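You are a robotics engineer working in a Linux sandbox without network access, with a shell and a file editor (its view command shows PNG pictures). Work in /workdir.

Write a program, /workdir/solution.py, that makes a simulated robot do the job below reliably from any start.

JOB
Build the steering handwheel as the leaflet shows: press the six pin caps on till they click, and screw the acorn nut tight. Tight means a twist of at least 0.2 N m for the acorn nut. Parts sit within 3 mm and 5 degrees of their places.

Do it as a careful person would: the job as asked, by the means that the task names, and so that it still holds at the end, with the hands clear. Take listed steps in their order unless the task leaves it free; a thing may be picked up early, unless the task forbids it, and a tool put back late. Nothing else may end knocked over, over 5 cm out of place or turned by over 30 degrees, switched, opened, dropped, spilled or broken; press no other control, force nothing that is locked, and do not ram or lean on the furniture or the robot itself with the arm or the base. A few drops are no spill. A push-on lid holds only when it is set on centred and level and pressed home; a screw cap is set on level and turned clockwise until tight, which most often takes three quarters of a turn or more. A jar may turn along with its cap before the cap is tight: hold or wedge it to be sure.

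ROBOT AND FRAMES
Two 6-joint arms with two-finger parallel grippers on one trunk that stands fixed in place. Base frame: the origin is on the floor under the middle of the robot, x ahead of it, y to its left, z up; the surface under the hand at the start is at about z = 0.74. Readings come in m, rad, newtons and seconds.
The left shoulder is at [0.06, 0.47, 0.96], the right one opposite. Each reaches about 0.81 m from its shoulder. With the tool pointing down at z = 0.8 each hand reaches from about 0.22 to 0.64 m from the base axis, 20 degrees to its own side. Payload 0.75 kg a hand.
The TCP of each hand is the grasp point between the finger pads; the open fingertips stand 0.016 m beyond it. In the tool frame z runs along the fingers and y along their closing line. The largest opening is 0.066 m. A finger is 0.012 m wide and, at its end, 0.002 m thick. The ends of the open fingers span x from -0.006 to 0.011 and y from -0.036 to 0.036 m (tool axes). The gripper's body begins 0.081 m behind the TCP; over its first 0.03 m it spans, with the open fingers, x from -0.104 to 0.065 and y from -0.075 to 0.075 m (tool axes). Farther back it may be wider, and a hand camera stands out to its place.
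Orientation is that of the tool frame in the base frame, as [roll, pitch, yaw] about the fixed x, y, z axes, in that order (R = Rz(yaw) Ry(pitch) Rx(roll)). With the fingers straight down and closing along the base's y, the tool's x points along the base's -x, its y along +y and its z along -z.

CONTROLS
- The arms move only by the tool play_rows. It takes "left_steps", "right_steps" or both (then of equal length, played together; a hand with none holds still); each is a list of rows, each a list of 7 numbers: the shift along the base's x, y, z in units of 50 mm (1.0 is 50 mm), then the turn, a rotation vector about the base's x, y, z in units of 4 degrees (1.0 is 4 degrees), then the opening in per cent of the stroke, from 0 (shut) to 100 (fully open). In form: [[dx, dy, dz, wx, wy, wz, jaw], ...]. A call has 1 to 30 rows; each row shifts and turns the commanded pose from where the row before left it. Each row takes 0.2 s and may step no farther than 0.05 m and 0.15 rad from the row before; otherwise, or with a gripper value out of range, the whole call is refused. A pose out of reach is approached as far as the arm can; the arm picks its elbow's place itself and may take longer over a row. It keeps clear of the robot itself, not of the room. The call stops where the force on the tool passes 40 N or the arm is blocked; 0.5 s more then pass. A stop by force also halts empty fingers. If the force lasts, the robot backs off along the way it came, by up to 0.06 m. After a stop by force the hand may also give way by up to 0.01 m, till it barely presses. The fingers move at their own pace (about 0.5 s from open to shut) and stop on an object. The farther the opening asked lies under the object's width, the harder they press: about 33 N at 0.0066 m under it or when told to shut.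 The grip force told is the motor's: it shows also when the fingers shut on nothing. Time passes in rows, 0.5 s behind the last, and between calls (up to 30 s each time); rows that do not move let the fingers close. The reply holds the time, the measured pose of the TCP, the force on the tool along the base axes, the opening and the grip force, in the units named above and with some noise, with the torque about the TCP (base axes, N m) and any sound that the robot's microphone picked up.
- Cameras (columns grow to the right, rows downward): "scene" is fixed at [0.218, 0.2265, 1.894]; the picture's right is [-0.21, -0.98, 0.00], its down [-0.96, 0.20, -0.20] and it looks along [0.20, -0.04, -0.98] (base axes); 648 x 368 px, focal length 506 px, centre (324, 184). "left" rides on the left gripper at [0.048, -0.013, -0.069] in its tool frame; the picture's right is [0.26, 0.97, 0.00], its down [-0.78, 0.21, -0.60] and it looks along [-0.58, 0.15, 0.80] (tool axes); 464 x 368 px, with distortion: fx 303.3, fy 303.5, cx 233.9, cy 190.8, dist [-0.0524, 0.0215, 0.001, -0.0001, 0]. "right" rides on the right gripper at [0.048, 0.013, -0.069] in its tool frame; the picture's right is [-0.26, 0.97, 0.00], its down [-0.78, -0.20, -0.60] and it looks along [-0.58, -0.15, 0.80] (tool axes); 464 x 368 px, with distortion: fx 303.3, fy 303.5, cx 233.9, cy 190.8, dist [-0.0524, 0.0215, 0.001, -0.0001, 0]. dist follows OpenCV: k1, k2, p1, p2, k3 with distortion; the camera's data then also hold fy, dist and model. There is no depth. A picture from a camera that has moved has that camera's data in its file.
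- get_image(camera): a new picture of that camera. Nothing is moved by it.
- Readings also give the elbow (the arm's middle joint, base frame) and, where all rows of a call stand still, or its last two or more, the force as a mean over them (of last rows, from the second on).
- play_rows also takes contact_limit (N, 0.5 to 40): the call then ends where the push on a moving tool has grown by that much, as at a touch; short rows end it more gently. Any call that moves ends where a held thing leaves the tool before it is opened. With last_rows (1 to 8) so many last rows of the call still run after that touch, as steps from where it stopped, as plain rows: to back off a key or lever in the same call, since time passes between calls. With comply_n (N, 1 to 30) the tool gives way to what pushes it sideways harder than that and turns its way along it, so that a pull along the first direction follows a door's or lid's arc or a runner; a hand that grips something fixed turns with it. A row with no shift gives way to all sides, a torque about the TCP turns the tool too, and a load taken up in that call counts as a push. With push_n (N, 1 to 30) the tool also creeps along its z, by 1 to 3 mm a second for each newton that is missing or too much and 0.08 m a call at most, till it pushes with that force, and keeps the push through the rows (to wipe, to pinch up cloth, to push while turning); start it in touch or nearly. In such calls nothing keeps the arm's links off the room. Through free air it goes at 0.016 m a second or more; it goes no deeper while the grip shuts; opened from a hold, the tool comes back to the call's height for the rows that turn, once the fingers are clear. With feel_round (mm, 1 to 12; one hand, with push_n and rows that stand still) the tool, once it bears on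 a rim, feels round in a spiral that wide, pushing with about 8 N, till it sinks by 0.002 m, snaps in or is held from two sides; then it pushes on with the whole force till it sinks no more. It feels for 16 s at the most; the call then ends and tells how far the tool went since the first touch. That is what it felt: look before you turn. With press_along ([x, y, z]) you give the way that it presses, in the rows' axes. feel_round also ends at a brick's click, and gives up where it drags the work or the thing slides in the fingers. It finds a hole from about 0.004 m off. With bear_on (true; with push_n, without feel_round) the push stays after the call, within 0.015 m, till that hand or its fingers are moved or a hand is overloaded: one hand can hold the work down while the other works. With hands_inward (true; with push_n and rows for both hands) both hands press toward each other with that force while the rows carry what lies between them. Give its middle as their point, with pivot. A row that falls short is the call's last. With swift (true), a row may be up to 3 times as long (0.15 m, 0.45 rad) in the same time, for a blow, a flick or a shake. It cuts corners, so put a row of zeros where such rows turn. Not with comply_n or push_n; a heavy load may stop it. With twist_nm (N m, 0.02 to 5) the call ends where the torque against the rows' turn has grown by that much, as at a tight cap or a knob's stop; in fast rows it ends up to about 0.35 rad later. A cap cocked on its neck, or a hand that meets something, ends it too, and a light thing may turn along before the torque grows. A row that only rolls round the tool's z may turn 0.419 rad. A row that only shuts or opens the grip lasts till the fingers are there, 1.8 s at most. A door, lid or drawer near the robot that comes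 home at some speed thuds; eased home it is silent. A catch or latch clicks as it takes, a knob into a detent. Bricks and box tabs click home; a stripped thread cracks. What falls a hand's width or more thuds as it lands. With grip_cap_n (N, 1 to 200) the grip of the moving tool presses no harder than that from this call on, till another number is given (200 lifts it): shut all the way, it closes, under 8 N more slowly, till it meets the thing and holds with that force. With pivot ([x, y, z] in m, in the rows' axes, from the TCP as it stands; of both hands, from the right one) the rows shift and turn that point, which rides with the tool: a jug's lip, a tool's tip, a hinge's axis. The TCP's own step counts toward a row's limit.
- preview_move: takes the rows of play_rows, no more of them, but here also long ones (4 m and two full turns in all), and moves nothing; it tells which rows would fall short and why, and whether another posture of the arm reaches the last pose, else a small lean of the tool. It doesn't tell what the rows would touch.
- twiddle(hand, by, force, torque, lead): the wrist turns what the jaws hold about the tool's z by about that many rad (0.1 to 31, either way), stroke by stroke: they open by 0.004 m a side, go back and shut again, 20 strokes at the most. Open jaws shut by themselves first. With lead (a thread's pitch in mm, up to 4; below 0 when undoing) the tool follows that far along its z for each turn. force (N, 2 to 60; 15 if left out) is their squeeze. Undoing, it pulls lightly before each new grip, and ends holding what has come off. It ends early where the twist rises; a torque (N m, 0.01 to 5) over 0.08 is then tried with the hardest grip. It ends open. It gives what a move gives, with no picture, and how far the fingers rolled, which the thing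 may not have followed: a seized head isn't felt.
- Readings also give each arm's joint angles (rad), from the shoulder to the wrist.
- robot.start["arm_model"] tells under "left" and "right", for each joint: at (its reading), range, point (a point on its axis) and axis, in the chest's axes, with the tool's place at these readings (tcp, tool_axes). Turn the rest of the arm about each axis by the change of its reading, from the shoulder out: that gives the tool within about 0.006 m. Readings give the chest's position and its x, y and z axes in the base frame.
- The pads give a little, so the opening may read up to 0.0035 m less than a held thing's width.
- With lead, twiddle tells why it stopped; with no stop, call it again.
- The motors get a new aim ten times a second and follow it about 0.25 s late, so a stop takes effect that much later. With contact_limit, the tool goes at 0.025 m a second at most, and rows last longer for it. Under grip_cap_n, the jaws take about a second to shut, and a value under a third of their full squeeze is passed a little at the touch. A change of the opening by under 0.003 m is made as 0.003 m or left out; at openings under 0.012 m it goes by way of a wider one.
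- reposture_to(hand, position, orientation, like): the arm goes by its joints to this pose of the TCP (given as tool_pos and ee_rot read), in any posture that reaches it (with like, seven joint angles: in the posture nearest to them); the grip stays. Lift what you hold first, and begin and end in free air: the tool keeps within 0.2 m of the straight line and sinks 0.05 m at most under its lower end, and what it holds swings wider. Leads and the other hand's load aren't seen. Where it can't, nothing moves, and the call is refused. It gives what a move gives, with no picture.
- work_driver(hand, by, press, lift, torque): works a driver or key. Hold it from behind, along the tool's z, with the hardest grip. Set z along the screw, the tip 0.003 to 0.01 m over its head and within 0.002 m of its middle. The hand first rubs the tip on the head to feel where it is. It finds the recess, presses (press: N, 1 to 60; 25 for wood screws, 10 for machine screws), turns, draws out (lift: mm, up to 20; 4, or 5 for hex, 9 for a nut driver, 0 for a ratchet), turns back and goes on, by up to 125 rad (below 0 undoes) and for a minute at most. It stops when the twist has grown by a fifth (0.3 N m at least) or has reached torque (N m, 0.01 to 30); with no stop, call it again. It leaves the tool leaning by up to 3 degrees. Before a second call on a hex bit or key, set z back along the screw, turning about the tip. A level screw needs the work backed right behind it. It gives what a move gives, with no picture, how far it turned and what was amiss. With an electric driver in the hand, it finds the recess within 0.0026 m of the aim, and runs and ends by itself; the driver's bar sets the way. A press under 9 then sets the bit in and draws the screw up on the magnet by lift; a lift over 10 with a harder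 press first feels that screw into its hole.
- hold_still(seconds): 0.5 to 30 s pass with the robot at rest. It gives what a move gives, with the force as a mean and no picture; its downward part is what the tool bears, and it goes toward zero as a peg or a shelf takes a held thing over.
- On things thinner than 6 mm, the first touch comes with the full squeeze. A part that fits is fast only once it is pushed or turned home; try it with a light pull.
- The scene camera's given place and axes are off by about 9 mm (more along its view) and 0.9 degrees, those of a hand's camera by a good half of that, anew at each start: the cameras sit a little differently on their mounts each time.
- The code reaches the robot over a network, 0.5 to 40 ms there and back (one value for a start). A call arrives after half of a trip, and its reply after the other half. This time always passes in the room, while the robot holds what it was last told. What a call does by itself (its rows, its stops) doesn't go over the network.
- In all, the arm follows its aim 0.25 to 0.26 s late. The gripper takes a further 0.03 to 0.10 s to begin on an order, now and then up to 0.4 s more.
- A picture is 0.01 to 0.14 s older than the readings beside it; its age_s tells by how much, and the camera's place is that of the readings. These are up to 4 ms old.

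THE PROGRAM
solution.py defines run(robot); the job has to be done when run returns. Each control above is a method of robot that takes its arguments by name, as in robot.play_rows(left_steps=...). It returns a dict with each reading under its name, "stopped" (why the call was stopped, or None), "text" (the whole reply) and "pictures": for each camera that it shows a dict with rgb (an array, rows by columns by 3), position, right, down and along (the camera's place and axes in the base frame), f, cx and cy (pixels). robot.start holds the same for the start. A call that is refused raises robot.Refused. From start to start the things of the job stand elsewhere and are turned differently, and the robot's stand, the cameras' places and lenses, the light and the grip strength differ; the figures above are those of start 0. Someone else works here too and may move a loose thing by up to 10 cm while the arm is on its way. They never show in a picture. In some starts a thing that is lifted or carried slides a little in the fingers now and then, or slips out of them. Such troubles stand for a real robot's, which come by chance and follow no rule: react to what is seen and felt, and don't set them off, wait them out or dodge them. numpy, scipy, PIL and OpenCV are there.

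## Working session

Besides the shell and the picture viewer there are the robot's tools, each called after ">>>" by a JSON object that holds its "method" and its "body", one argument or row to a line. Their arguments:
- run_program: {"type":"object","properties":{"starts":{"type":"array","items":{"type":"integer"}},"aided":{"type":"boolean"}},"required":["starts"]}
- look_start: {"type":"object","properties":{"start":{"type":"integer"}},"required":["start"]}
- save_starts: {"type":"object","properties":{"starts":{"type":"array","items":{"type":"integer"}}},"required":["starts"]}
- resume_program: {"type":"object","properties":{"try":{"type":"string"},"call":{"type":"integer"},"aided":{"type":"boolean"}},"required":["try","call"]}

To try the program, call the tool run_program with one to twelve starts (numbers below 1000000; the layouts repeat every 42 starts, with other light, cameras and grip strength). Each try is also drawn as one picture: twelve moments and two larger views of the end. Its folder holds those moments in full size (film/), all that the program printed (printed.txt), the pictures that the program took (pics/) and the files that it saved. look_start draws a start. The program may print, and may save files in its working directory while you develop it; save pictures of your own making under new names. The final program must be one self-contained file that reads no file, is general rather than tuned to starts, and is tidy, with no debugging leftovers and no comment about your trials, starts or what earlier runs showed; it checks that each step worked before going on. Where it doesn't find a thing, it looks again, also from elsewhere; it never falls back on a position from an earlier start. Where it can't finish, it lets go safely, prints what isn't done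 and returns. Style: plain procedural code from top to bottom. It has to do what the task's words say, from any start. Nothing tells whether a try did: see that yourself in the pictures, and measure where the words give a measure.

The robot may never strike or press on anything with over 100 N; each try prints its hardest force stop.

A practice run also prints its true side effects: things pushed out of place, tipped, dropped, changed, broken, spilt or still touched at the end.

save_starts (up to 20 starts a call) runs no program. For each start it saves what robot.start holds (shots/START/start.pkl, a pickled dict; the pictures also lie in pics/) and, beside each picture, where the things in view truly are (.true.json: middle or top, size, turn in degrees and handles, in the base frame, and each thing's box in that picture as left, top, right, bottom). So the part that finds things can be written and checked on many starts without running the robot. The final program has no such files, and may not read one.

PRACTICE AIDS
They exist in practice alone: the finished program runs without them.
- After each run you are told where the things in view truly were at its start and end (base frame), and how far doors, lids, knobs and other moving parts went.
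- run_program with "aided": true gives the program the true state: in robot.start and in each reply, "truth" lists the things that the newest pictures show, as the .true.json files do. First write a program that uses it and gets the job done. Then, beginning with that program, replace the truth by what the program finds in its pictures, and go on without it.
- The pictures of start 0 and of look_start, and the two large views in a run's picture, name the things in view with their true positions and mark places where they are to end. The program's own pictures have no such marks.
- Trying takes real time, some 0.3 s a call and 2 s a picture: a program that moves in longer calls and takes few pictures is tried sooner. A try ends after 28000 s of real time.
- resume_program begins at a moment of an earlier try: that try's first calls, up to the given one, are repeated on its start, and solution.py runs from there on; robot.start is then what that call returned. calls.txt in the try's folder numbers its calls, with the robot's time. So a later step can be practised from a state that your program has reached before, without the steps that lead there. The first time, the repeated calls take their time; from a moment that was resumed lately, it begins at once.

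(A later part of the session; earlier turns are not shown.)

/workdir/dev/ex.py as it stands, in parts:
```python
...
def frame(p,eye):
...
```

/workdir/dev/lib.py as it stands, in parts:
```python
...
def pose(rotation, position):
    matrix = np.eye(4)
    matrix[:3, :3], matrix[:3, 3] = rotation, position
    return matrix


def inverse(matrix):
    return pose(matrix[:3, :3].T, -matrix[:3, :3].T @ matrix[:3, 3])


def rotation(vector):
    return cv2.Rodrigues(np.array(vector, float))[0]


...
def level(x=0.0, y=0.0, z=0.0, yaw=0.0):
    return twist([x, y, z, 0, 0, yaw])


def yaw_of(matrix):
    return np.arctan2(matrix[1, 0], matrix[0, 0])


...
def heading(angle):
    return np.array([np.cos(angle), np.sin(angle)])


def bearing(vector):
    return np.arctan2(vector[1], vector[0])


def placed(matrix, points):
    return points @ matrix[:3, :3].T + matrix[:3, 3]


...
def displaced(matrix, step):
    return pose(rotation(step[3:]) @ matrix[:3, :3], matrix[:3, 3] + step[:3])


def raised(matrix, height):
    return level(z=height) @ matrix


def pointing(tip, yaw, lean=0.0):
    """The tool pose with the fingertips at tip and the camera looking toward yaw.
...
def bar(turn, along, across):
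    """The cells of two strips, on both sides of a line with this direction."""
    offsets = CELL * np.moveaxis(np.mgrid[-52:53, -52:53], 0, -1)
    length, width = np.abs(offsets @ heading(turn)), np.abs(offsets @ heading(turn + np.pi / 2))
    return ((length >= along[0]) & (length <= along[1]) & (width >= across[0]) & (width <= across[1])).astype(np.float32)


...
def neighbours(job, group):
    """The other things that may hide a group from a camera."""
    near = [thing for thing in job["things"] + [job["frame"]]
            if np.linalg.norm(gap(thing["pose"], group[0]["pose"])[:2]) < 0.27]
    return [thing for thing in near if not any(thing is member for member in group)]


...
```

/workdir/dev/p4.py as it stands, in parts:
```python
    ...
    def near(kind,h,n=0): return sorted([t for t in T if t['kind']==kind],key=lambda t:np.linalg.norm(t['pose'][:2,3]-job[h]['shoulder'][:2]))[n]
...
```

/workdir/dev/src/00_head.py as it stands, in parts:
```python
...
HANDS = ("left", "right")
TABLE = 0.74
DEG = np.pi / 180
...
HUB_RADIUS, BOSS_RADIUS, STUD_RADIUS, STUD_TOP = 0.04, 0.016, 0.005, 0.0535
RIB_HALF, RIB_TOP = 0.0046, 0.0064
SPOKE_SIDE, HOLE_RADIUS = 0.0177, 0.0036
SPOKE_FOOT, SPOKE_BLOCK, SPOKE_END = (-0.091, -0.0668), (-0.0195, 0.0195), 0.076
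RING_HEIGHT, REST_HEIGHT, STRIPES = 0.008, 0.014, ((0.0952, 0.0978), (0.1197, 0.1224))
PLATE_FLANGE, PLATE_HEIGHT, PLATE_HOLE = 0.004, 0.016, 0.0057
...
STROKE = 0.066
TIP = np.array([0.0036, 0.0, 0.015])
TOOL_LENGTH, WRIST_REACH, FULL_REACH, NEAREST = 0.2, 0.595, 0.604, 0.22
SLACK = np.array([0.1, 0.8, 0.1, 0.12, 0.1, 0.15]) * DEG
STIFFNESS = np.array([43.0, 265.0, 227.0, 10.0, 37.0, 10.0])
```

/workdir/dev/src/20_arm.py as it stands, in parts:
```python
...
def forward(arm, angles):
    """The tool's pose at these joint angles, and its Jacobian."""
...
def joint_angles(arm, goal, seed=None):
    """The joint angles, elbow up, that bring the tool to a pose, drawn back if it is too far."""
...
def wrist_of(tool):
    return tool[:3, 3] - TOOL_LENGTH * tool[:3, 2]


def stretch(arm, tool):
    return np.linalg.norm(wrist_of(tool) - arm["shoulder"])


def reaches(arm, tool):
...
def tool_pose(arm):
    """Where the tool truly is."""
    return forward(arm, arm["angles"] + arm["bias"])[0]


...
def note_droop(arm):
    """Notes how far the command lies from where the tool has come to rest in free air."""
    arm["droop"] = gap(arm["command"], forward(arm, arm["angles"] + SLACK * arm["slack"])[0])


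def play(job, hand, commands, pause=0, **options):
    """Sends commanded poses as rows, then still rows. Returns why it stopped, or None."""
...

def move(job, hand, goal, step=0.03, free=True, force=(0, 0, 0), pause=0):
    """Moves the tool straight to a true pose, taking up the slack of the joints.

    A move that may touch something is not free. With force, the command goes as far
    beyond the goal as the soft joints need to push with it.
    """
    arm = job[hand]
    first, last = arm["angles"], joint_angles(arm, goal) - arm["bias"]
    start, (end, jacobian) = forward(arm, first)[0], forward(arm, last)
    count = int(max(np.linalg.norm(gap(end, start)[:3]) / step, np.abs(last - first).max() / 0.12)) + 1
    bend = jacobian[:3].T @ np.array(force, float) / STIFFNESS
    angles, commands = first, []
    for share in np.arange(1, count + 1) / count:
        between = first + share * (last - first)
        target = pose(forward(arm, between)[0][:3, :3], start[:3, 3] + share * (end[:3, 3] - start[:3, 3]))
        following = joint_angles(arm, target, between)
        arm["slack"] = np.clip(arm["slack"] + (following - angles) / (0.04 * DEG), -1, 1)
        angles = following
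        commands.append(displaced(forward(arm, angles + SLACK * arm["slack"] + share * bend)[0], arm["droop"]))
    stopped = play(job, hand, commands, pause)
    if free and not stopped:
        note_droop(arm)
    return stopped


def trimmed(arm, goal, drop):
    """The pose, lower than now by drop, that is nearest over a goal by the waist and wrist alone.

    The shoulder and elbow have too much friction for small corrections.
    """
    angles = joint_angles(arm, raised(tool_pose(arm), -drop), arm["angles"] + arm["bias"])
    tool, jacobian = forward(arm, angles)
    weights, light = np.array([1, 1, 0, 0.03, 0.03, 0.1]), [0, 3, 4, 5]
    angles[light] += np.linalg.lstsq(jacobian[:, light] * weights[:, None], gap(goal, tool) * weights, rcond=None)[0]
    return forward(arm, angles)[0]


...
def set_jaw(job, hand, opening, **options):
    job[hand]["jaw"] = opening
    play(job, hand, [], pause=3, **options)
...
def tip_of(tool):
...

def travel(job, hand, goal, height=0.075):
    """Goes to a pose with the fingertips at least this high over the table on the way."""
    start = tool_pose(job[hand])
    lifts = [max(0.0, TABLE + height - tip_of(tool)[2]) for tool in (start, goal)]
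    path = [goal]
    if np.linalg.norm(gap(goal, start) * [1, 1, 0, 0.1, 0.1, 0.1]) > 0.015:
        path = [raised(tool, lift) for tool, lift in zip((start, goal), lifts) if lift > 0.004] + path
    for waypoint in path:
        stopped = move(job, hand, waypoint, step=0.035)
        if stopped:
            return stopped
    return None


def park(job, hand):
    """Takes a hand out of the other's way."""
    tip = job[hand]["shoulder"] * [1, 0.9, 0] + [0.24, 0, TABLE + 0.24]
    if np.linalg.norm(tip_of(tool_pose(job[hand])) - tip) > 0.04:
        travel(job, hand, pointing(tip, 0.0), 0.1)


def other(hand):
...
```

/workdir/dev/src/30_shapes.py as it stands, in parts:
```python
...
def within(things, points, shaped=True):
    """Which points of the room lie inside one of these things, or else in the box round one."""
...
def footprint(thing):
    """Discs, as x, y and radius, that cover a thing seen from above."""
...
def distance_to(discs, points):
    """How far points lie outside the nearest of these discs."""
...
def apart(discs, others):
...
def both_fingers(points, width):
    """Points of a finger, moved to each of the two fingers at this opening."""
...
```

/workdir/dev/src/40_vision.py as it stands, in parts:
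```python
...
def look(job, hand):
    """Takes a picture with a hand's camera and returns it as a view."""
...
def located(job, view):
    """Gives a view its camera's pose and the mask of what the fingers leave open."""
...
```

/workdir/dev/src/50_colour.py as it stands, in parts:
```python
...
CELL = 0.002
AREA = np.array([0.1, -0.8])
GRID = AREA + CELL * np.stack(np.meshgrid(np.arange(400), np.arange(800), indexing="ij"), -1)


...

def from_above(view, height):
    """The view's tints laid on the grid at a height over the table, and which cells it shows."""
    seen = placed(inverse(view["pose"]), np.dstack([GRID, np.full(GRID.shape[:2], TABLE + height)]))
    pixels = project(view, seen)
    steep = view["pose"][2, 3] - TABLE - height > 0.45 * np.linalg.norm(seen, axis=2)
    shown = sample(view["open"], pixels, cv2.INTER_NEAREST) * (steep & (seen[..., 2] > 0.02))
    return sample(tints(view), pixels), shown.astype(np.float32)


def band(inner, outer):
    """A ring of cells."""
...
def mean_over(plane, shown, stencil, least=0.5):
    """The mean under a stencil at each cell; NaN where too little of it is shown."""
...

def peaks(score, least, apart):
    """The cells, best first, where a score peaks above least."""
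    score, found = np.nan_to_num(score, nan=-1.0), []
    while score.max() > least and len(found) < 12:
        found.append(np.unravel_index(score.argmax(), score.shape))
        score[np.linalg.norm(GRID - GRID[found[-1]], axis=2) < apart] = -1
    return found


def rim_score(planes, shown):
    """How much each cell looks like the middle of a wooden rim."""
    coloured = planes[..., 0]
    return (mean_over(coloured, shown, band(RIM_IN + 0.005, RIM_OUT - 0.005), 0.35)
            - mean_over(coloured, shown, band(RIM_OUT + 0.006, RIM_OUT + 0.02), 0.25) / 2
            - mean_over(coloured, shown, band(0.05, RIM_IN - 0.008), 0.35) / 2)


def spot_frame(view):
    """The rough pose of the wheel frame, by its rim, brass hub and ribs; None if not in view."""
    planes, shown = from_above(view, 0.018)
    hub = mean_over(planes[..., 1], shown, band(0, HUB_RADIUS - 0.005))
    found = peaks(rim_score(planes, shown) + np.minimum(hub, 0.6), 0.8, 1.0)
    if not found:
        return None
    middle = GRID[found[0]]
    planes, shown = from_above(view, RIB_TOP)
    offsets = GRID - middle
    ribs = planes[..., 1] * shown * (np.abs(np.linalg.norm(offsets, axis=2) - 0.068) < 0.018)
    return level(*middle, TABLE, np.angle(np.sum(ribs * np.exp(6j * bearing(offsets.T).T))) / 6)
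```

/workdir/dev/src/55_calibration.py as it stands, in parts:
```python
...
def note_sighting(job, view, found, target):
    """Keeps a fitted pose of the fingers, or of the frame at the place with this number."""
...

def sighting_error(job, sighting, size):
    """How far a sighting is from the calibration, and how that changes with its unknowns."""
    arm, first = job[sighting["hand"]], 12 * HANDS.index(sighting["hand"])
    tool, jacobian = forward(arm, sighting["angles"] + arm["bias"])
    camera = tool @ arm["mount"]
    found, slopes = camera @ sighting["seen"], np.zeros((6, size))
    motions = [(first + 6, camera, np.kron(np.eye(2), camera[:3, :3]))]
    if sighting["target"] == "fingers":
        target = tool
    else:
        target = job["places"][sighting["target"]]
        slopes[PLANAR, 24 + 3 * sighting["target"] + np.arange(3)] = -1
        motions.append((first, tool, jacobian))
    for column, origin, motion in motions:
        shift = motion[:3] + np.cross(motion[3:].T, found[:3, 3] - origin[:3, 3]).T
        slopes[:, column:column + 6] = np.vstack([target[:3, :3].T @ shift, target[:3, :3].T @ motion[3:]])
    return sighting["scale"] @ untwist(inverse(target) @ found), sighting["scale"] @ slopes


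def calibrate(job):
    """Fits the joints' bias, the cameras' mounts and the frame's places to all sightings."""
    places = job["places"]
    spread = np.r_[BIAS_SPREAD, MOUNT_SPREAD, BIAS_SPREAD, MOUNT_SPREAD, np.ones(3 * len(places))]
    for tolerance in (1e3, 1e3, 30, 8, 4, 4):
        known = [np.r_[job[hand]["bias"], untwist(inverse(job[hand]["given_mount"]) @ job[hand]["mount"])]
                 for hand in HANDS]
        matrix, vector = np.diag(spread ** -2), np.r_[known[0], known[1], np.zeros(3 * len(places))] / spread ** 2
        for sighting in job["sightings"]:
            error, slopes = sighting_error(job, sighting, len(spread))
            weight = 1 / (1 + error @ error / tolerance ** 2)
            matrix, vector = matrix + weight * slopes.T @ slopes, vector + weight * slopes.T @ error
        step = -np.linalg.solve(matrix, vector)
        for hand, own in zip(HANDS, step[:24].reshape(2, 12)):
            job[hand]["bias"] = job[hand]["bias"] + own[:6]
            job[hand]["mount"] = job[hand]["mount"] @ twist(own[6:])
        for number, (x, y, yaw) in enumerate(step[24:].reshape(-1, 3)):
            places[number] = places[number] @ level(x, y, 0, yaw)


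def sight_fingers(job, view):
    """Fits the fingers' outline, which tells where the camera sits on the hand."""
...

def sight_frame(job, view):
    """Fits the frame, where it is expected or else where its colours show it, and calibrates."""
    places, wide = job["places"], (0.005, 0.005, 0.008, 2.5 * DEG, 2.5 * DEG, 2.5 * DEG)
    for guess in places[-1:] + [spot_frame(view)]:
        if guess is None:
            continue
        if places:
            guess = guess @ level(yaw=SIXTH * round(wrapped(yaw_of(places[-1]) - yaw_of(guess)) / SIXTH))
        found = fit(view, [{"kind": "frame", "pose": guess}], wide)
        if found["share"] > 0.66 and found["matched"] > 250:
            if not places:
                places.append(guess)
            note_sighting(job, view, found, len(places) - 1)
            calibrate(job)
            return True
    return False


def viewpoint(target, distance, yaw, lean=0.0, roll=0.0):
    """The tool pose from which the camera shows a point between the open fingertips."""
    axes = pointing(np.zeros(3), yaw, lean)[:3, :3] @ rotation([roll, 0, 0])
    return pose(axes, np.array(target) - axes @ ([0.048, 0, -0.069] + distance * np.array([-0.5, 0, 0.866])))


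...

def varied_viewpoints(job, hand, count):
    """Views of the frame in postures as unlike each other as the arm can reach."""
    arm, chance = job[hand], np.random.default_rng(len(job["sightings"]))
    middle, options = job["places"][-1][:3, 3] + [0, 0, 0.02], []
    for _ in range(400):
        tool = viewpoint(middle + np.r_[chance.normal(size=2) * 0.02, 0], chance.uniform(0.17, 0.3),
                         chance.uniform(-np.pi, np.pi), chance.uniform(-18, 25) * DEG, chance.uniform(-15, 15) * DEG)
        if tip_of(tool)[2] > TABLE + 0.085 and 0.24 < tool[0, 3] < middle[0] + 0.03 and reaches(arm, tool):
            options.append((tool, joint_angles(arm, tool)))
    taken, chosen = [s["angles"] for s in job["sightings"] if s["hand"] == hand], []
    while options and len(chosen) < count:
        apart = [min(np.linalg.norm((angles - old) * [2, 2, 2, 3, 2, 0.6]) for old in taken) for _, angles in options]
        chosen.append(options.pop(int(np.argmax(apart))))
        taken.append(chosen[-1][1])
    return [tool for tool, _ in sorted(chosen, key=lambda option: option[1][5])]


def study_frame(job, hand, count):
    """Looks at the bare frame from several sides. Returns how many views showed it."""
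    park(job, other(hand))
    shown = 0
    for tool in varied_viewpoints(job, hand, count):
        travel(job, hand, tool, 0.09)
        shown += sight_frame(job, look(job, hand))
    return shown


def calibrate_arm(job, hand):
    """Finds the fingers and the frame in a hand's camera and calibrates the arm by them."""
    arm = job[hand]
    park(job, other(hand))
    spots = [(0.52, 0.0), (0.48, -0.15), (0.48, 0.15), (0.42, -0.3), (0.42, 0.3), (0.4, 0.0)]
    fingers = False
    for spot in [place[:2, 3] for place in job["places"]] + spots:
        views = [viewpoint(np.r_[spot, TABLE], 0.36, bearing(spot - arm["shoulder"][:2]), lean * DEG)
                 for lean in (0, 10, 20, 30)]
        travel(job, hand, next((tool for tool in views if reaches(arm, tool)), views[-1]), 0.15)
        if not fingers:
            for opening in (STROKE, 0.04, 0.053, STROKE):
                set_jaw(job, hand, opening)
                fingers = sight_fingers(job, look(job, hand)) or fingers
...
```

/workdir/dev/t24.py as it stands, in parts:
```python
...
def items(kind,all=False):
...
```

View /workdir/tmp/a.png

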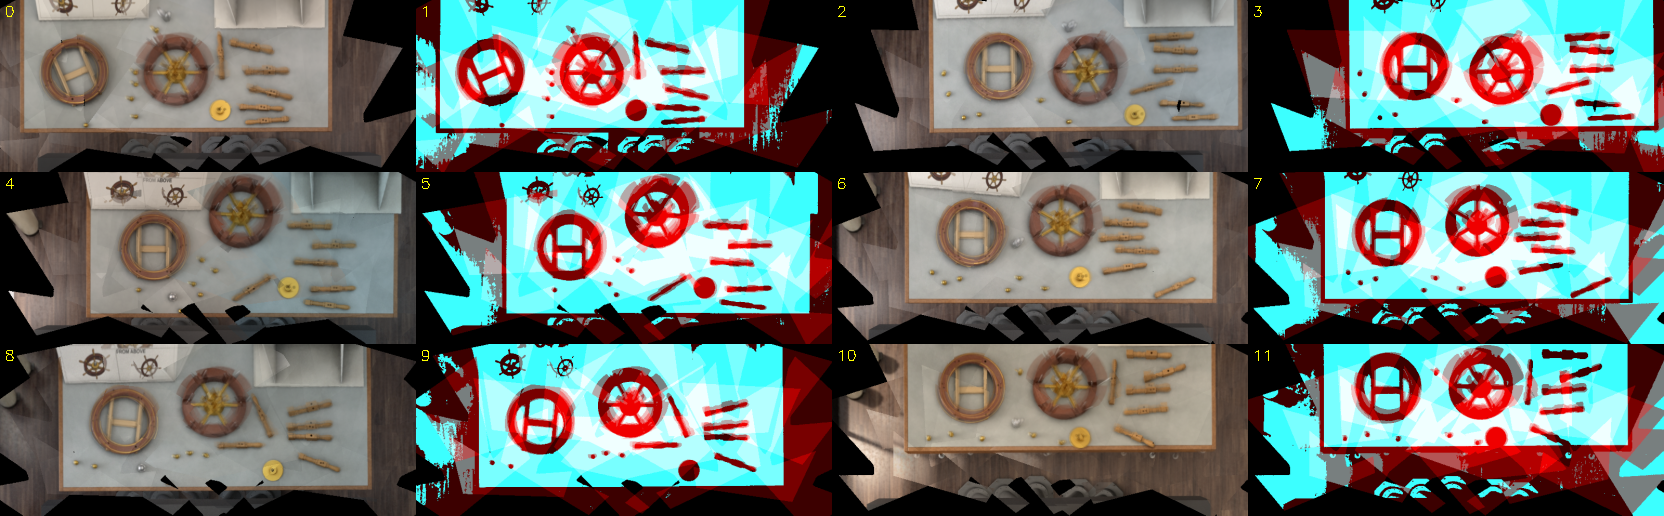

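```bash
cd /workdir/dev; python - <<'E'
p='src/00_head.py'; s=open(p).read()
s=s.replace("TOOL_LENGTH, WRIST_REACH, FULL_REACH, NEAREST = 0.2, 0.595, 0.604, 0.22","""TOOL_LENGTH, WRIST_REACH, FULL_REACH, UPRIGHT_REACH = 0.2, 0.595, 0.604, 0.57""")
s+='''
# The room: the tool stays beyond NEAREST, and swings round only this side of FRONT, for the
# leaflets' stands may begin at BACK and rise from there with STAND_SLOPE.
NEAREST, FRONT, BACK, STAND_SLOPE, STAND_HEIGHT = 0.22, 0.45, 0.565, 0.22, 0.29
'''
open(p,'w').write(s)

p='src/20_arm.py'; s=open(p).read()
a=s.index("def move("); b=s.index("def trimmed")
s=s[:a]+'''def move(job, hand, *goals, step=0.03, free=True, force=(0, 0, 0), pause=0):
    """Moves the tool straight to each true pose in turn, taking up the slack of the joints.

    A move that may touch something is not free. With force, the command goes as far
    beyond the goal as the soft joints need to push with it.
    """
    arm = job[hand]
    angles, commands = arm["angles"], []
    for goal in goals:
        first, last = angles, joint_angles(arm, goal) - arm["bias"]
        start, (end, jacobian) = forward(arm, first)[0], forward(arm, last)
        bend = jacobian[:3].T @ np.array(force, float) / STIFFNESS
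        length = np.linalg.norm(gap(end, start)[:3] + jacobian[:3] @ bend)
        count = int(max(length / step, np.abs(last - first).max() / 0.12)) + 1
        for share in np.arange(1, count + 1) / count:
            between = first + share * (last - first)
            target = pose(forward(arm, between)[0][:3, :3], start[:3, 3] + share * (end[:3, 3] - start[:3, 3]))
            following = joint_angles(arm, target, between)
            arm["slack"] = np.clip(arm["slack"] + (following - angles) / (0.04 * DEG), -1, 1)
            angles = following
            commands.append(displaced(forward(arm, angles + SLACK * arm["slack"] + share * bend)[0], arm["droop"]))
    stopped = play(job, hand, commands, pause)
    if free and not stopped:
        note_droop(arm)
    return stopped


'''+s[b:]
a=s.index("def travel("); b=s.index("def park")
s=s[:a]+'''def travel(job, hand, goal, height=0.075):
    """Goes to a pose with the fingertips at least this high over the table and well short of the stands."""
    start = tool_pose(job[hand])
    way = np.linalg.norm(gap(goal, start) * [1, 1, 0, 0.1, 0.1, 0.1])
    if way < 0.02:
        return move(job, hand, goal)
    up, over = (raised(tool, max(0.0, TABLE + height - tip_of(tool)[2])) for tool in (start, goal))
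    drawn = [level(x=FRONT - tool[0, 3]) @ tool for tool in (up, over) if tool[0, 3] > FRONT and way > 0.08]
    legs = [[up]] * int(up[2, 3] > start[2, 3] + 0.004) + [drawn + [over]] + [[goal]] * int(over[2, 3] > goal[2, 3])
    for leg in legs:
        stopped = move(job, hand, *leg, step=0.035)
        if stopped:
            return stopped
    return None


'''+s[b:]
open(p,'w').write(s)

p='src/50_colour.py'; s=open(p).read()
s=s.replace('''AREA = np.array([0.1, -0.8])
GRID = AREA + CELL * np.stack(np.meshgrid(np.arange(400), np.arange(800), indexing="ij"), -1)
''','''

def grid(low, high, cell):
    return np.stack(np.meshgrid(*(np.arange(a, b, cell) for a, b in zip(low, high)), indexing="ij"), -1)


def patch(view):
    """The cells of the table round the middle of a view."""
    ray = view["pose"][:3, :3] @ [0, -0.2, 1]
    middle = view["pose"][:2, 3] + ray[:2] * (view["pose"][2, 3] - TABLE) / max(-ray[2], 0.5)
    return middle + grid((-0.3, -0.3), (0.3, 0.3), CELL)
''')
s=s.replace('''def from_above(view, height):
    """The view's tints laid on the grid at a height over the table, and which cells it shows."""
    seen = placed(inverse(view["pose"]), np.dstack([GRID, np.full(GRID.shape[:2], TABLE + height)]))''','''def from_above(view, cells, height):
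    """The view's tints laid on cells at a height over the table, and which of them it shows."""
    seen = placed(inverse(view["pose"]), np.dstack([cells, np.full(cells.shape[:2], TABLE + height)]))''')
a=s.index("def peaks"); b=s.index("def rim_score")
s=s[:a]+'''def peaks(score, cells, least, spacing):
    """The indices, best first, at which a score peaks above least."""
    score, found = np.nan_to_num(score, nan=-1.0), []
    while score.max() > least and len(found) < 8:
        found.append(np.unravel_index(score.argmax(), score.shape))
        score[np.linalg.norm(cells - cells[found[-1]], axis=2) < spacing] = -1
    return found


'''+s[b:]
a=s.index("def spot_frame")
s=s[:a]+'''def spot_frame(view):
    """The rough pose of the wheel frame, by its rim, brass hub and ribs; None if not in view."""
    cells = patch(view)
    planes, shown = from_above(view, cells, 0.018)
    hub = mean_over(planes[..., 1], shown, band(0, HUB_RADIUS - 0.005))
    found = peaks(rim_score(planes, shown) + np.minimum(hub, 0.6), cells, 0.8, 1.0)
    if not found:
        return None
    planes, shown = from_above(view, cells, RIB_TOP)
    offsets = cells - cells[found[0]]
    ribs = (planes[..., 0] + planes[..., 1]) * shown * (np.abs(np.linalg.norm(offsets, axis=2) - 0.066) < 0.014)
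    return level(*cells[found[0]], TABLE, np.angle(np.sum(ribs * np.exp(6j * bearing(offsets.T).T))) / 6)
'''
open(p,'w').write(s)
E
cat > src/52_room.py <<'E'


# ---------------------------------------------------------------- room for the gripper

# Points of the gripper's body, of its mount, camera and wrist, in the tool frame.
GRIPPER = np.array([(x, y, -81) for x in (-30, 0, 32, 65) for y in range(-75, 76, 25)]
                   + [(x, y, z) for x, z in ((-55, -81), (-80, -81), (-104, -81), (-135, -120), (35, -60), (62, -60),
                                             (-40, -200), (40, -200)) for y in (-30, 0, 30)]) / 1000
# Points of a finger's blade, y counted from its pad.
BLADE = np.array([(3.6 + side * (5.5 + 0.33 * back), thick * (1.5 + 0.43 * back), 15 - back)
                  for back in (0, 5, 10, 17, 25, 35, 45, 55) for side in (-1, -0.5, 0, 0.5, 1) for thick in (0, 1)]) / 1000
MARGIN = np.array([(0, 0, -1), (1, 0, -1), (-1, 0, -1), (0, 1, -1), (0, -1, -1)])
ACROSS = np.arange(-0.9, 0.9, 0.01)


def intrusion(job, points):
    """How far points reach into the room where the leaflets' stands may be."""
    heights = points[:, 2] - TABLE
    depths = points[:, 0] - np.interp(points[:, 1], ACROSS, job["back"]) - STAND_SLOPE * heights
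    return np.max(depths[heights < STAND_HEIGHT], initial=0.0)


def gripper_points(tool, opening):
    return placed(tool, np.vstack(both_fingers(BLADE, opening))), placed(tool, GRIPPER)


def allowed(job, hand, tool):
    """Whether the arm reaches a pose in the open, clear of the robot and the stands."""
    return (min(tool[0, 3], wrist_of(tool)[0]) > NEAREST and reaches(job[hand], tool)
            and intrusion(job, np.vstack(gripper_points(tool, STROKE))) == 0)


def awkwardness(job, hand, tool, opening, things):
    """A cost for a pose near these things: infinite if out of reach, high if it may touch something."""
    arm = job[hand]
    if min(tool[0, 3], wrist_of(tool)[0]) < NEAREST or not reaches(arm, tool):
        return np.inf
    fingers, body = gripper_points(tool, opening)
    things = [thing for thing in things if distance_to(footprint(thing), tool[:2, 3]) < 0.17]
    if body[:, 2].min() < TABLE + 0.012 or within(things, body[:, None] + 0.007 * MARGIN, False).any():
        return np.inf
    touches = [within(things, fingers[:, None] + margin * MARGIN).any() for margin in (0.001, 0.003, 0.006)]
    return (np.dot(touches, (3.0, 0.5, 0.1)) + 25 * intrusion(job, np.vstack([fingers, body]))
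            + 20 * max(0.0, stretch(arm, tool) - 0.56) + 0.03 * abs(joint_angles(arm, tool)[5]))


def distance_from(job, hand, points):
    return np.linalg.norm(np.asarray(points)[..., :2] - job[hand]["shoulder"][:2], axis=-1)


def nearer_hand(job, point):
    return min(HANDS, key=lambda hand: distance_from(job, hand, point))


def viewpoint(target, distance, yaw, lean=0.0, roll=0.0):
    """The tool pose from which the camera shows a point between the open fingertips."""
    axes = pointing(np.zeros(3), yaw, lean)[:3, :3] @ rotation([roll, 0, 0])
    return pose(axes, np.array(target) - axes @ ([0.048, 0, -0.069] + distance * np.array([-0.5, 0, 0.866])))


def look_at(job, hand, spot, distance, side=0):
    """Looks at a spot of the table as steeply as the arm can, from about a side. None if it cannot."""
    arm = job[hand]
    outward = bearing(spot[:2] - arm["shoulder"][:2])
    options = [(lean + 0.2 * abs(turn - side) + 1500 * extra, lean, turn, extra) for lean in range(-10, 36, 10)
               for turn in range(-135, 136, 45) for extra in (0, 0.04, 0.08, 0.14)]
    for _, lean, turn, extra in sorted(options):
        tool = viewpoint(np.r_[spot[:2], TABLE + 0.01], distance + extra, outward + turn * DEG, lean * DEG)
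        if tip_of(tool)[2] > TABLE + 0.075 and allowed(job, hand, tool):
            arm["jaw"] = STROKE
            travel(job, hand, tool, 0.085)
            return look(job, hand)
    return None
E
python - <<'E'
p='/workdir/dev/src/55_calibration.py'; s=open(p).read()
a=s.index("def viewpoint(")
s=s[:a]+'''def varied_viewpoints(job, hand, count):
    """Views of the frame in postures as unlike each other as the arm can reach."""
    arm, chance = job[hand], np.random.default_rng(len(job["sightings"]))
    middle, options = job["places"][-1][:3, 3] + [0, 0, 0.02], []
    for _ in range(600):
        tool = viewpoint(middle + np.r_[chance.normal(size=2) * 0.02, 0], chance.uniform(0.17, 0.32),
                         chance.uniform(-np.pi, np.pi), chance.uniform(-18, 28) * DEG, chance.uniform(-15, 15) * DEG)
        if tip_of(tool)[2] > TABLE + 0.085 and allowed(job, hand, tool):
            options.append((tool, joint_angles(arm, tool)))
    taken, chosen = [s["angles"] for s in job["sightings"] if s["hand"] == hand], []
    while options and len(chosen) < count:
        unlike = [min(np.linalg.norm((angles - old) * [2, 2, 2, 3, 2, 0.6]) for old in taken) for _, angles in options]
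        chosen.append(options.pop(int(np.argmax(unlike))))
        taken.append(chosen[-1][1])
    return [tool for tool, _ in sorted(chosen, key=lambda option: option[1][5])]


def study_frame(job, hand, place, count):
    """Finds the frame and looks at it from several sides. Returns how many views showed it."""
    park(job, other(hand))
    spots = [(0.52, 0.0), (0.48, -0.15), (0.48, 0.15), (0.42, -0.3), (0.42, 0.3), (0.4, 0.0)]
    for spot in [old[:2, 3] for old in job["places"][-1:]] + spots:
        if look_from_afar(job, hand, np.array(spot), place):
            shown = 1
            for tool in varied_viewpoints(job, hand, count):
                travel(job, hand, tool, 0.09)
                shown += sight_frame(job, look(job, hand), place)
            return shown
    return 0


def look_from_afar(job, hand, spot, place):
    """Looks for the frame at a spot, and first for the fingers if they have not been seen yet."""
    view = look_at(job, hand, spot, 0.34)
    if view and not any(s["hand"] == hand for s in job["sightings"]):
        seen = sight_fingers(job, view)
        for opening in (0.04, 0.053, STROKE):
            set_jaw(job, hand, opening)
            view = look(job, hand)
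            seen = sight_fingers(job, view) or seen
        if not seen:
            return False
    return bool(view) and sight_frame(job, located(job, view), place)


def calibrate_arms(job, count):
    """Calibrates both arms by views of the bare frame, anew if it was moved meanwhile."""
    for _ in range(3):
        place = len(job["places"])
        shown = [study_frame(job, hand, place, count) for hand in HANDS[::-1]]
        errors = [np.linalg.norm(sighting_error(job, s)[0]) for s in job["sightings"] if s["target"] == place]
        if min(shown) >= 3 and sum(error > 12 for error in errors) < 2:
            job["frame"]["pose"] = job["places"][-1]
            return True
        job["sightings"] = [s for s in job["sightings"] if s["target"] != place]
        calibrate(job)
    return False
'''
s=s.replace('''def sighting_error(job, sighting, size):''','''def sighting_error(job, sighting):''').replace("np.zeros((6, size))",'np.zeros((6, 24 + 3 * len(job["places"])))').replace("sighting_error(job, sighting, len(spread))","sighting_error(job, sighting)")
s=s.replace("def sight_frame(job, view):","def sight_frame(job, view, place):")
s=s.replace('''            if not places:
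                places.append(guess)
            note_sighting(job, view, found, len(places) - 1)''','''            if len(places) == place:
                places.append(level(*found["pose"][:2, 3], TABLE, yaw_of(found["pose"])))
            note_sighting(job, view, found, place)''')
open(p,'w').write(s)
E
cat > src/60_survey.py <<'E'


# ---------------------------------------------------------------- finding the parts

COUNTS = {"ring": 1, "plate": 1, "spoke": 6, "cap": 6, "nut": 1}
ROUND = ("cap", "plate")
BENCH = grid((0.1, -0.9), (0.8, 0.9), 0.004)


def bar(turn, along, across):
    """The cells of two strips, on both sides of a line with this direction."""
    offsets = CELL * np.moveaxis(np.mgrid[-52:53, -52:53], 0, -1)
    length, width = np.abs(offsets @ heading(turn)), np.abs(offsets @ heading(turn + np.pi / 2))
    return np.float32((length >= along[0]) & (length <= along[1]) & (width >= across[0]) & (width <= across[1]))


def ring_guesses(view, cells):
    for cell in peaks(rim_score(*from_above(view, cells, REST_HEIGHT + RING_HEIGHT)), cells, 0.45, 0.15):
        yield level(*cells[cell], TABLE + REST_HEIGHT)


def spoke_guesses(view, cells):
    planes, shown = from_above(view, cells, SPOKE_SIDE / 2)
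    turns = np.arange(0, 180, 6) * DEG
    scores = np.nan_to_num([mean_over(planes[..., 0], shown, bar(turn, (0, 0.08), (0, 0.007)), 0.7)
                            - mean_over(planes[..., 0], shown, bar(turn, (0, 0.08), (0.014, 0.02)), 0.4) / 2
                            - np.nan_to_num(mean_over(planes[..., 0], shown, bar(turn, (0.09, 0.1), (0, 0.007)), 0.2),
                                            nan=0.5) / 2 for turn in turns])
    for cell in peaks(scores.max(0), cells, 0.6, 0.028):
        for turn in turns[scores[(slice(None), *cell)].argmax()] + np.array([0, np.pi]):
            yield level(*cells[cell], TABLE, turn) @ level(-(SPOKE_FOOT[0] + SPOKE_END) / 2)


def blob_guesses(view, cells, kind):
    _, radius, height = BOUNDS[kind]
    planes, shown = from_above(view, cells, PLATE_FLANGE if kind == "plate" else height / 2)
    core, around = band(0, radius - 0.001), band(radius + 0.006, radius + 0.012)
    coloured, brassy, light = np.moveaxis(planes, -1, 0)
    if kind == "nut":
        speckle = np.abs(light - cv2.GaussianBlur(light, (0, 0), 2))
        score = (mean_over(speckle, shown, core, 0.9) / (mean_over(speckle, shown, around) + 0.015) / 4
                 - 2 * mean_over(coloured, shown, core, 0.9))
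    else:
        score = mean_over(coloured + brassy, shown, core, 0.7) / 2 - 0.7 * mean_over(coloured, shown, around)
    for cell in peaks(score, cells, 0.3, 2.5 * radius):
        yield level(*cells[cell], TABLE)


def overlaps(thing, things):
    return any(apart(footprint(thing), footprint(old)) < -0.006 for old in things)


def fit_lying(job, view, thing, shift, turn):
    """Fits a part that lies on the table or its rest, within a shift and turn of where it is expected."""
    spread = (shift, shift, 0.001, 0.2 * DEG, 0.2 * DEG, 0 if thing["kind"] in ROUND else turn)
    found = fit(view, [thing], spread, neighbours(job, [thing]))
    flat = level(*found["pose"][:2, 3], thing["pose"][2, 3], yaw_of(found["pose"]))
    return flat, found["share"] * min(1.0, found["matched"] / 25)


def spot_parts(job, view, kind):
    """What a view shows that may be a part of this kind and is not known yet."""
    cells, spotted = patch(view), []
    guesses = (ring_guesses(view, cells) if kind == "ring" else spoke_guesses(view, cells) if kind == "spoke"
               else blob_guesses(view, cells, kind))
    for guess in guesses:
        thing = {"kind": kind, "pose": guess, "seat": None}
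        if guess[0, 3] < job["places"][0][0, 3] + 0.3 and not overlaps(thing, everything(job)):
            thing["pose"], thing["merit"] = fit_lying(job, view, thing, 0.004, (3 if kind == "spoke" else 20) * DEG)
            spotted += [thing] * int(thing["merit"] > 0.45)
    return spotted


def confirm(job, thing):
    """Whether a close look shows a part where it is thought to be."""
    hand = nearer_hand(job, thing["pose"][:3, 3])
    park(job, other(hand))
    for side in (0, 90):
        view = look_at(job, hand, thing["pose"][:3, 3], 0.28 if thing["kind"] == "ring" else 0.18, side)
        if not view:
            return False
        found, merit = fit_lying(job, view, thing, 0.006, (3 if thing["kind"] == "spoke" else 20) * DEG)
        if merit > LEAST_MERIT[thing["kind"]]:
            thing["pose"] = found
            return True
        if merit < 0.4:
            return False
    return False


def missing(job):
    return [kind for kind, count in COUNTS.items() if sum(thing["kind"] == kind for thing in job["things"]) < count]


def scan(job, spots):
    """Looks at these spots of the table and takes the missing parts that show there into the list."""
    views = []
    for hand in HANDS:
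        for spot in [spot for spot in spots if nearer_hand(job, spot) == hand]:
            park(job, other(hand))
            views.append(look_at(job, hand, spot, 0.28))
    views = [view for view in views if view]
    for kind in missing(job):
        spotted = [thing for view in views for thing in spot_parts(job, view, kind)]
        for thing in spotted:
            thing["support"] = sum(max(0.0, twin["merit"] - 0.4) for twin in spotted
                                   if np.linalg.norm(gap(twin["pose"], thing["pose"])[:2]) < 0.012)
        refuted = []
        for thing in sorted(spotted, key=lambda thing: -thing["support"] - 5 * thing["merit"]):
            if kind in missing(job) and not overlaps(thing, everything(job) + refuted):
                sure = thing["merit"] > 0.8 and thing["support"] > 0.75 and kind != "nut"
                (job["things"] if sure or confirm(job, thing) else refuted).append(thing)
    return views


def lookouts(job, offset):
    """Spots all over the near part of the table, in the order of a walk to and fro."""
    x, y = job["places"][0][:2, 3] + offset
    rows = [row for row in x + np.array([-0.3, -0.18, -0.06, 0.06]) if row > 0.24]
    return [np.array([row, column]) for number, column in enumerate(y + np.arange(0.525, -0.53, -0.15))
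            for row in rows[::1 - 2 * (number % 2)]]


def search(job, near):
    """Looks for missing parts, beginning near a point. Returns whether all are known."""
    spots = [np.array(near[:2])]
    for offset in ((0.06, 0.075), (0.0, 0.0)):
        spots += sorted(lookouts(job, offset), key=lambda spot: np.linalg.norm(spot - near[:2]))
    while missing(job) and spots:
        scan(job, spots[:3])
        del spots[:3]
    return not missing(job)


def measure_room(job, views):
    """Finds the table's near, right and left edges, and how far back it is clear of the stands."""
    votes = np.zeros(BENCH.shape[:2])
    for view in views:
        planes, shown = from_above(view, BENCH, 0.0)
        votes += shown * np.where((planes[..., 0] < 0.3) & (planes[..., 2] > -0.7), 1, -1)
    discs = np.vstack([footprint(thing) for thing in everything(job)])
    low, high = (discs[:, :2] - discs[:, 2:]).min(0), (discs[:, :2] + discs[:, 2:]).max(0)
    table = (votes > 0) | ((BENCH > low) & (BENCH < high)).all(2)
    rows, columns = (np.flatnonzero((axis > a) & (axis < b))
                     for axis, a, b in zip((BENCH[:, 0, 0], BENCH[0, :, 1]), low, high))
    runs = (table[rows[0]::-1, columns].T, table[rows, columns[0]::-1], table[rows, columns[-1]:])
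    widths = [0.004 * np.percentile(np.cumprod(run, axis=1).sum(1) - 1, 40) for run in runs]
    job["edges"] = low[0] - widths[0], low[1] - widths[1], high[1] + widths[2]
    for thing in everything(job):
        beside = 0.1 if thing["kind"] in ("spoke", "ring") else 0.03
        for x, y, radius in footprint(thing):
            aside = np.maximum(np.abs(ACROSS - y) - beside, 0)
            behind = x + 0.015 + np.sqrt(np.maximum(radius ** 2 - aside ** 2, 0))
            job["back"] = np.where(aside < radius, np.maximum(job["back"], behind), job["back"])


def survey(job):
    """Finds all parts and takes the measure of the table. Returns whether all were found."""
    views = scan(job, lookouts(job, (0.0, 0.0)))
    if not search(job, job["frame"]["pose"][:2, 3]):
        return False
    job["rest"] = np.r_[loose(job, "ring")[0]["pose"][:2, 3], REST_RADIUS][None]
    measure_room(job, views)
    return True
E
sed -i 's/^RING_HEIGHT, REST_HEIGHT, STRIPES = 0.008, 0.014, \(.*\)$/RING_HEIGHT, STRIPES = 0.008, \1\nREST_HEIGHT, REST_RADIUS = 0.014, 0.128/' src/00_head.py; sed -n 10,36p src/00_head.py
```

```text
HANDS = ("left", "right")
TABLE = 0.74
DEG = np.pi / 180
SIXTH = np.pi / 3

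# The parts. Heights count from a part's underside.
RIM_IN, RIM_OUT, RIM_TOP = 0.0923, 0.125, 0.0256
SLOT_HALF, SLOT_FLOOR = 0.0096, 0.008
PIN_CIRCLE, PIN_RADIUS, PIN_TOP = 0.1088, 0.003, 0.0432
HUB_RADIUS, BOSS_RADIUS, STUD_RADIUS, STUD_TOP = 0.04, 0.016, 0.005, 0.0535
RIB_HALF, RIB_TOP = 0.0046, 0.0064
SPOKE_SIDE, HOLE_RADIUS = 0.0177, 0.0036
SPOKE_FOOT, SPOKE_BLOCK, SPOKE_END = (-0.091, -0.0668), (-0.0195, 0.0195), 0.076
RING_HEIGHT, STRIPES = 0.008, ((0.0952, 0.0978), (0.1197, 0.1224))
REST_HEIGHT, REST_RADIUS = 0.014, 0.128
PLATE_FLANGE, PLATE_HEIGHT, PLATE_HOLE = 0.004, 0.016, 0.0057
CAP_RADIUS, CAP_WALL, CAP_HEIGHT = 0.0078, 0.0092, 0.0158
NUT_FLAT, NUT_WALL, NUT_DOME, NUT_HEIGHT = 0.013, 0.0142, 0.01235, 0.0265

# The robot.
JOINTS = [0, 1, 3, 4, 5, 6]
STROKE = 0.066
TIP = np.array([0.0036, 0.0, 0.015])
TOOL_LENGTH, WRIST_REACH, FULL_REACH, UPRIGHT_REACH = 0.2, 0.595, 0.604, 0.57
SLACK = np.array([0.1, 0.8, 0.1, 0.12, 0.1, 0.15]) * DEG
STIFFNESS = np.array([43.0, 265.0, 227.0, 10.0, 37.0, 10.0])
```

```bash
cd /workdir; ls dev dev/src; wc -l dev/src/*; cat dev/build.py
```

```text
dev:
__pycache__
build.py
dbg.py
ex.py
lib.py
p1.py
p2.py
p3.py
p4.py
p5.py
plt.py
src
t1.py
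t10.py
t11.py
t12.py
t13.py
t14.py
t15.py
t16.py
t17.py
t18.py
t19.py
t2.py
t20.py
t21.py
t22.py
t23.py
t24.py
t25.py
t26.py
t27.py
t28.py
t29.py
t3.py
t30.py
t4.py
t5.py
t6.py
t7.py
t8.py
t9.py

dev/src:
00_head.py
10_geometry.py
20_arm.py
30_shapes.py
40_vision.py
50_colour.py
52_room.py
55_calibration.py
60_survey.py
70_handling.py
   40 dev/src/00_head.py
   82 dev/src/10_geometry.py
  199 dev/src/20_arm.py
  208 dev/src/30_shapes.py
  177 dev/src/40_vision.py
   84 dev/src/50_colour.py
   73 dev/src/52_room.py
  149 dev/src/55_calibration.py
  164 dev/src/60_survey.py
   88 dev/src/70_handling.py
 1264 total
import glob, sys
src=''.join(open(f).read() for f in sorted(glob.glob('/workdir/dev/src/*.py')))
open('/workdir/dev/lib.py','w').write(src)
if len(sys.argv)>1:
    if sys.argv[1]=='final': open('/workdir/solution.py','w').write(src)
    else: open('/workdir/solution.py','w').write("import sys; sys.path.insert(0,'/workdir/dev')\n"+open(sys.argv[1]).read())
print(len(src.splitlines()),'lines')
```

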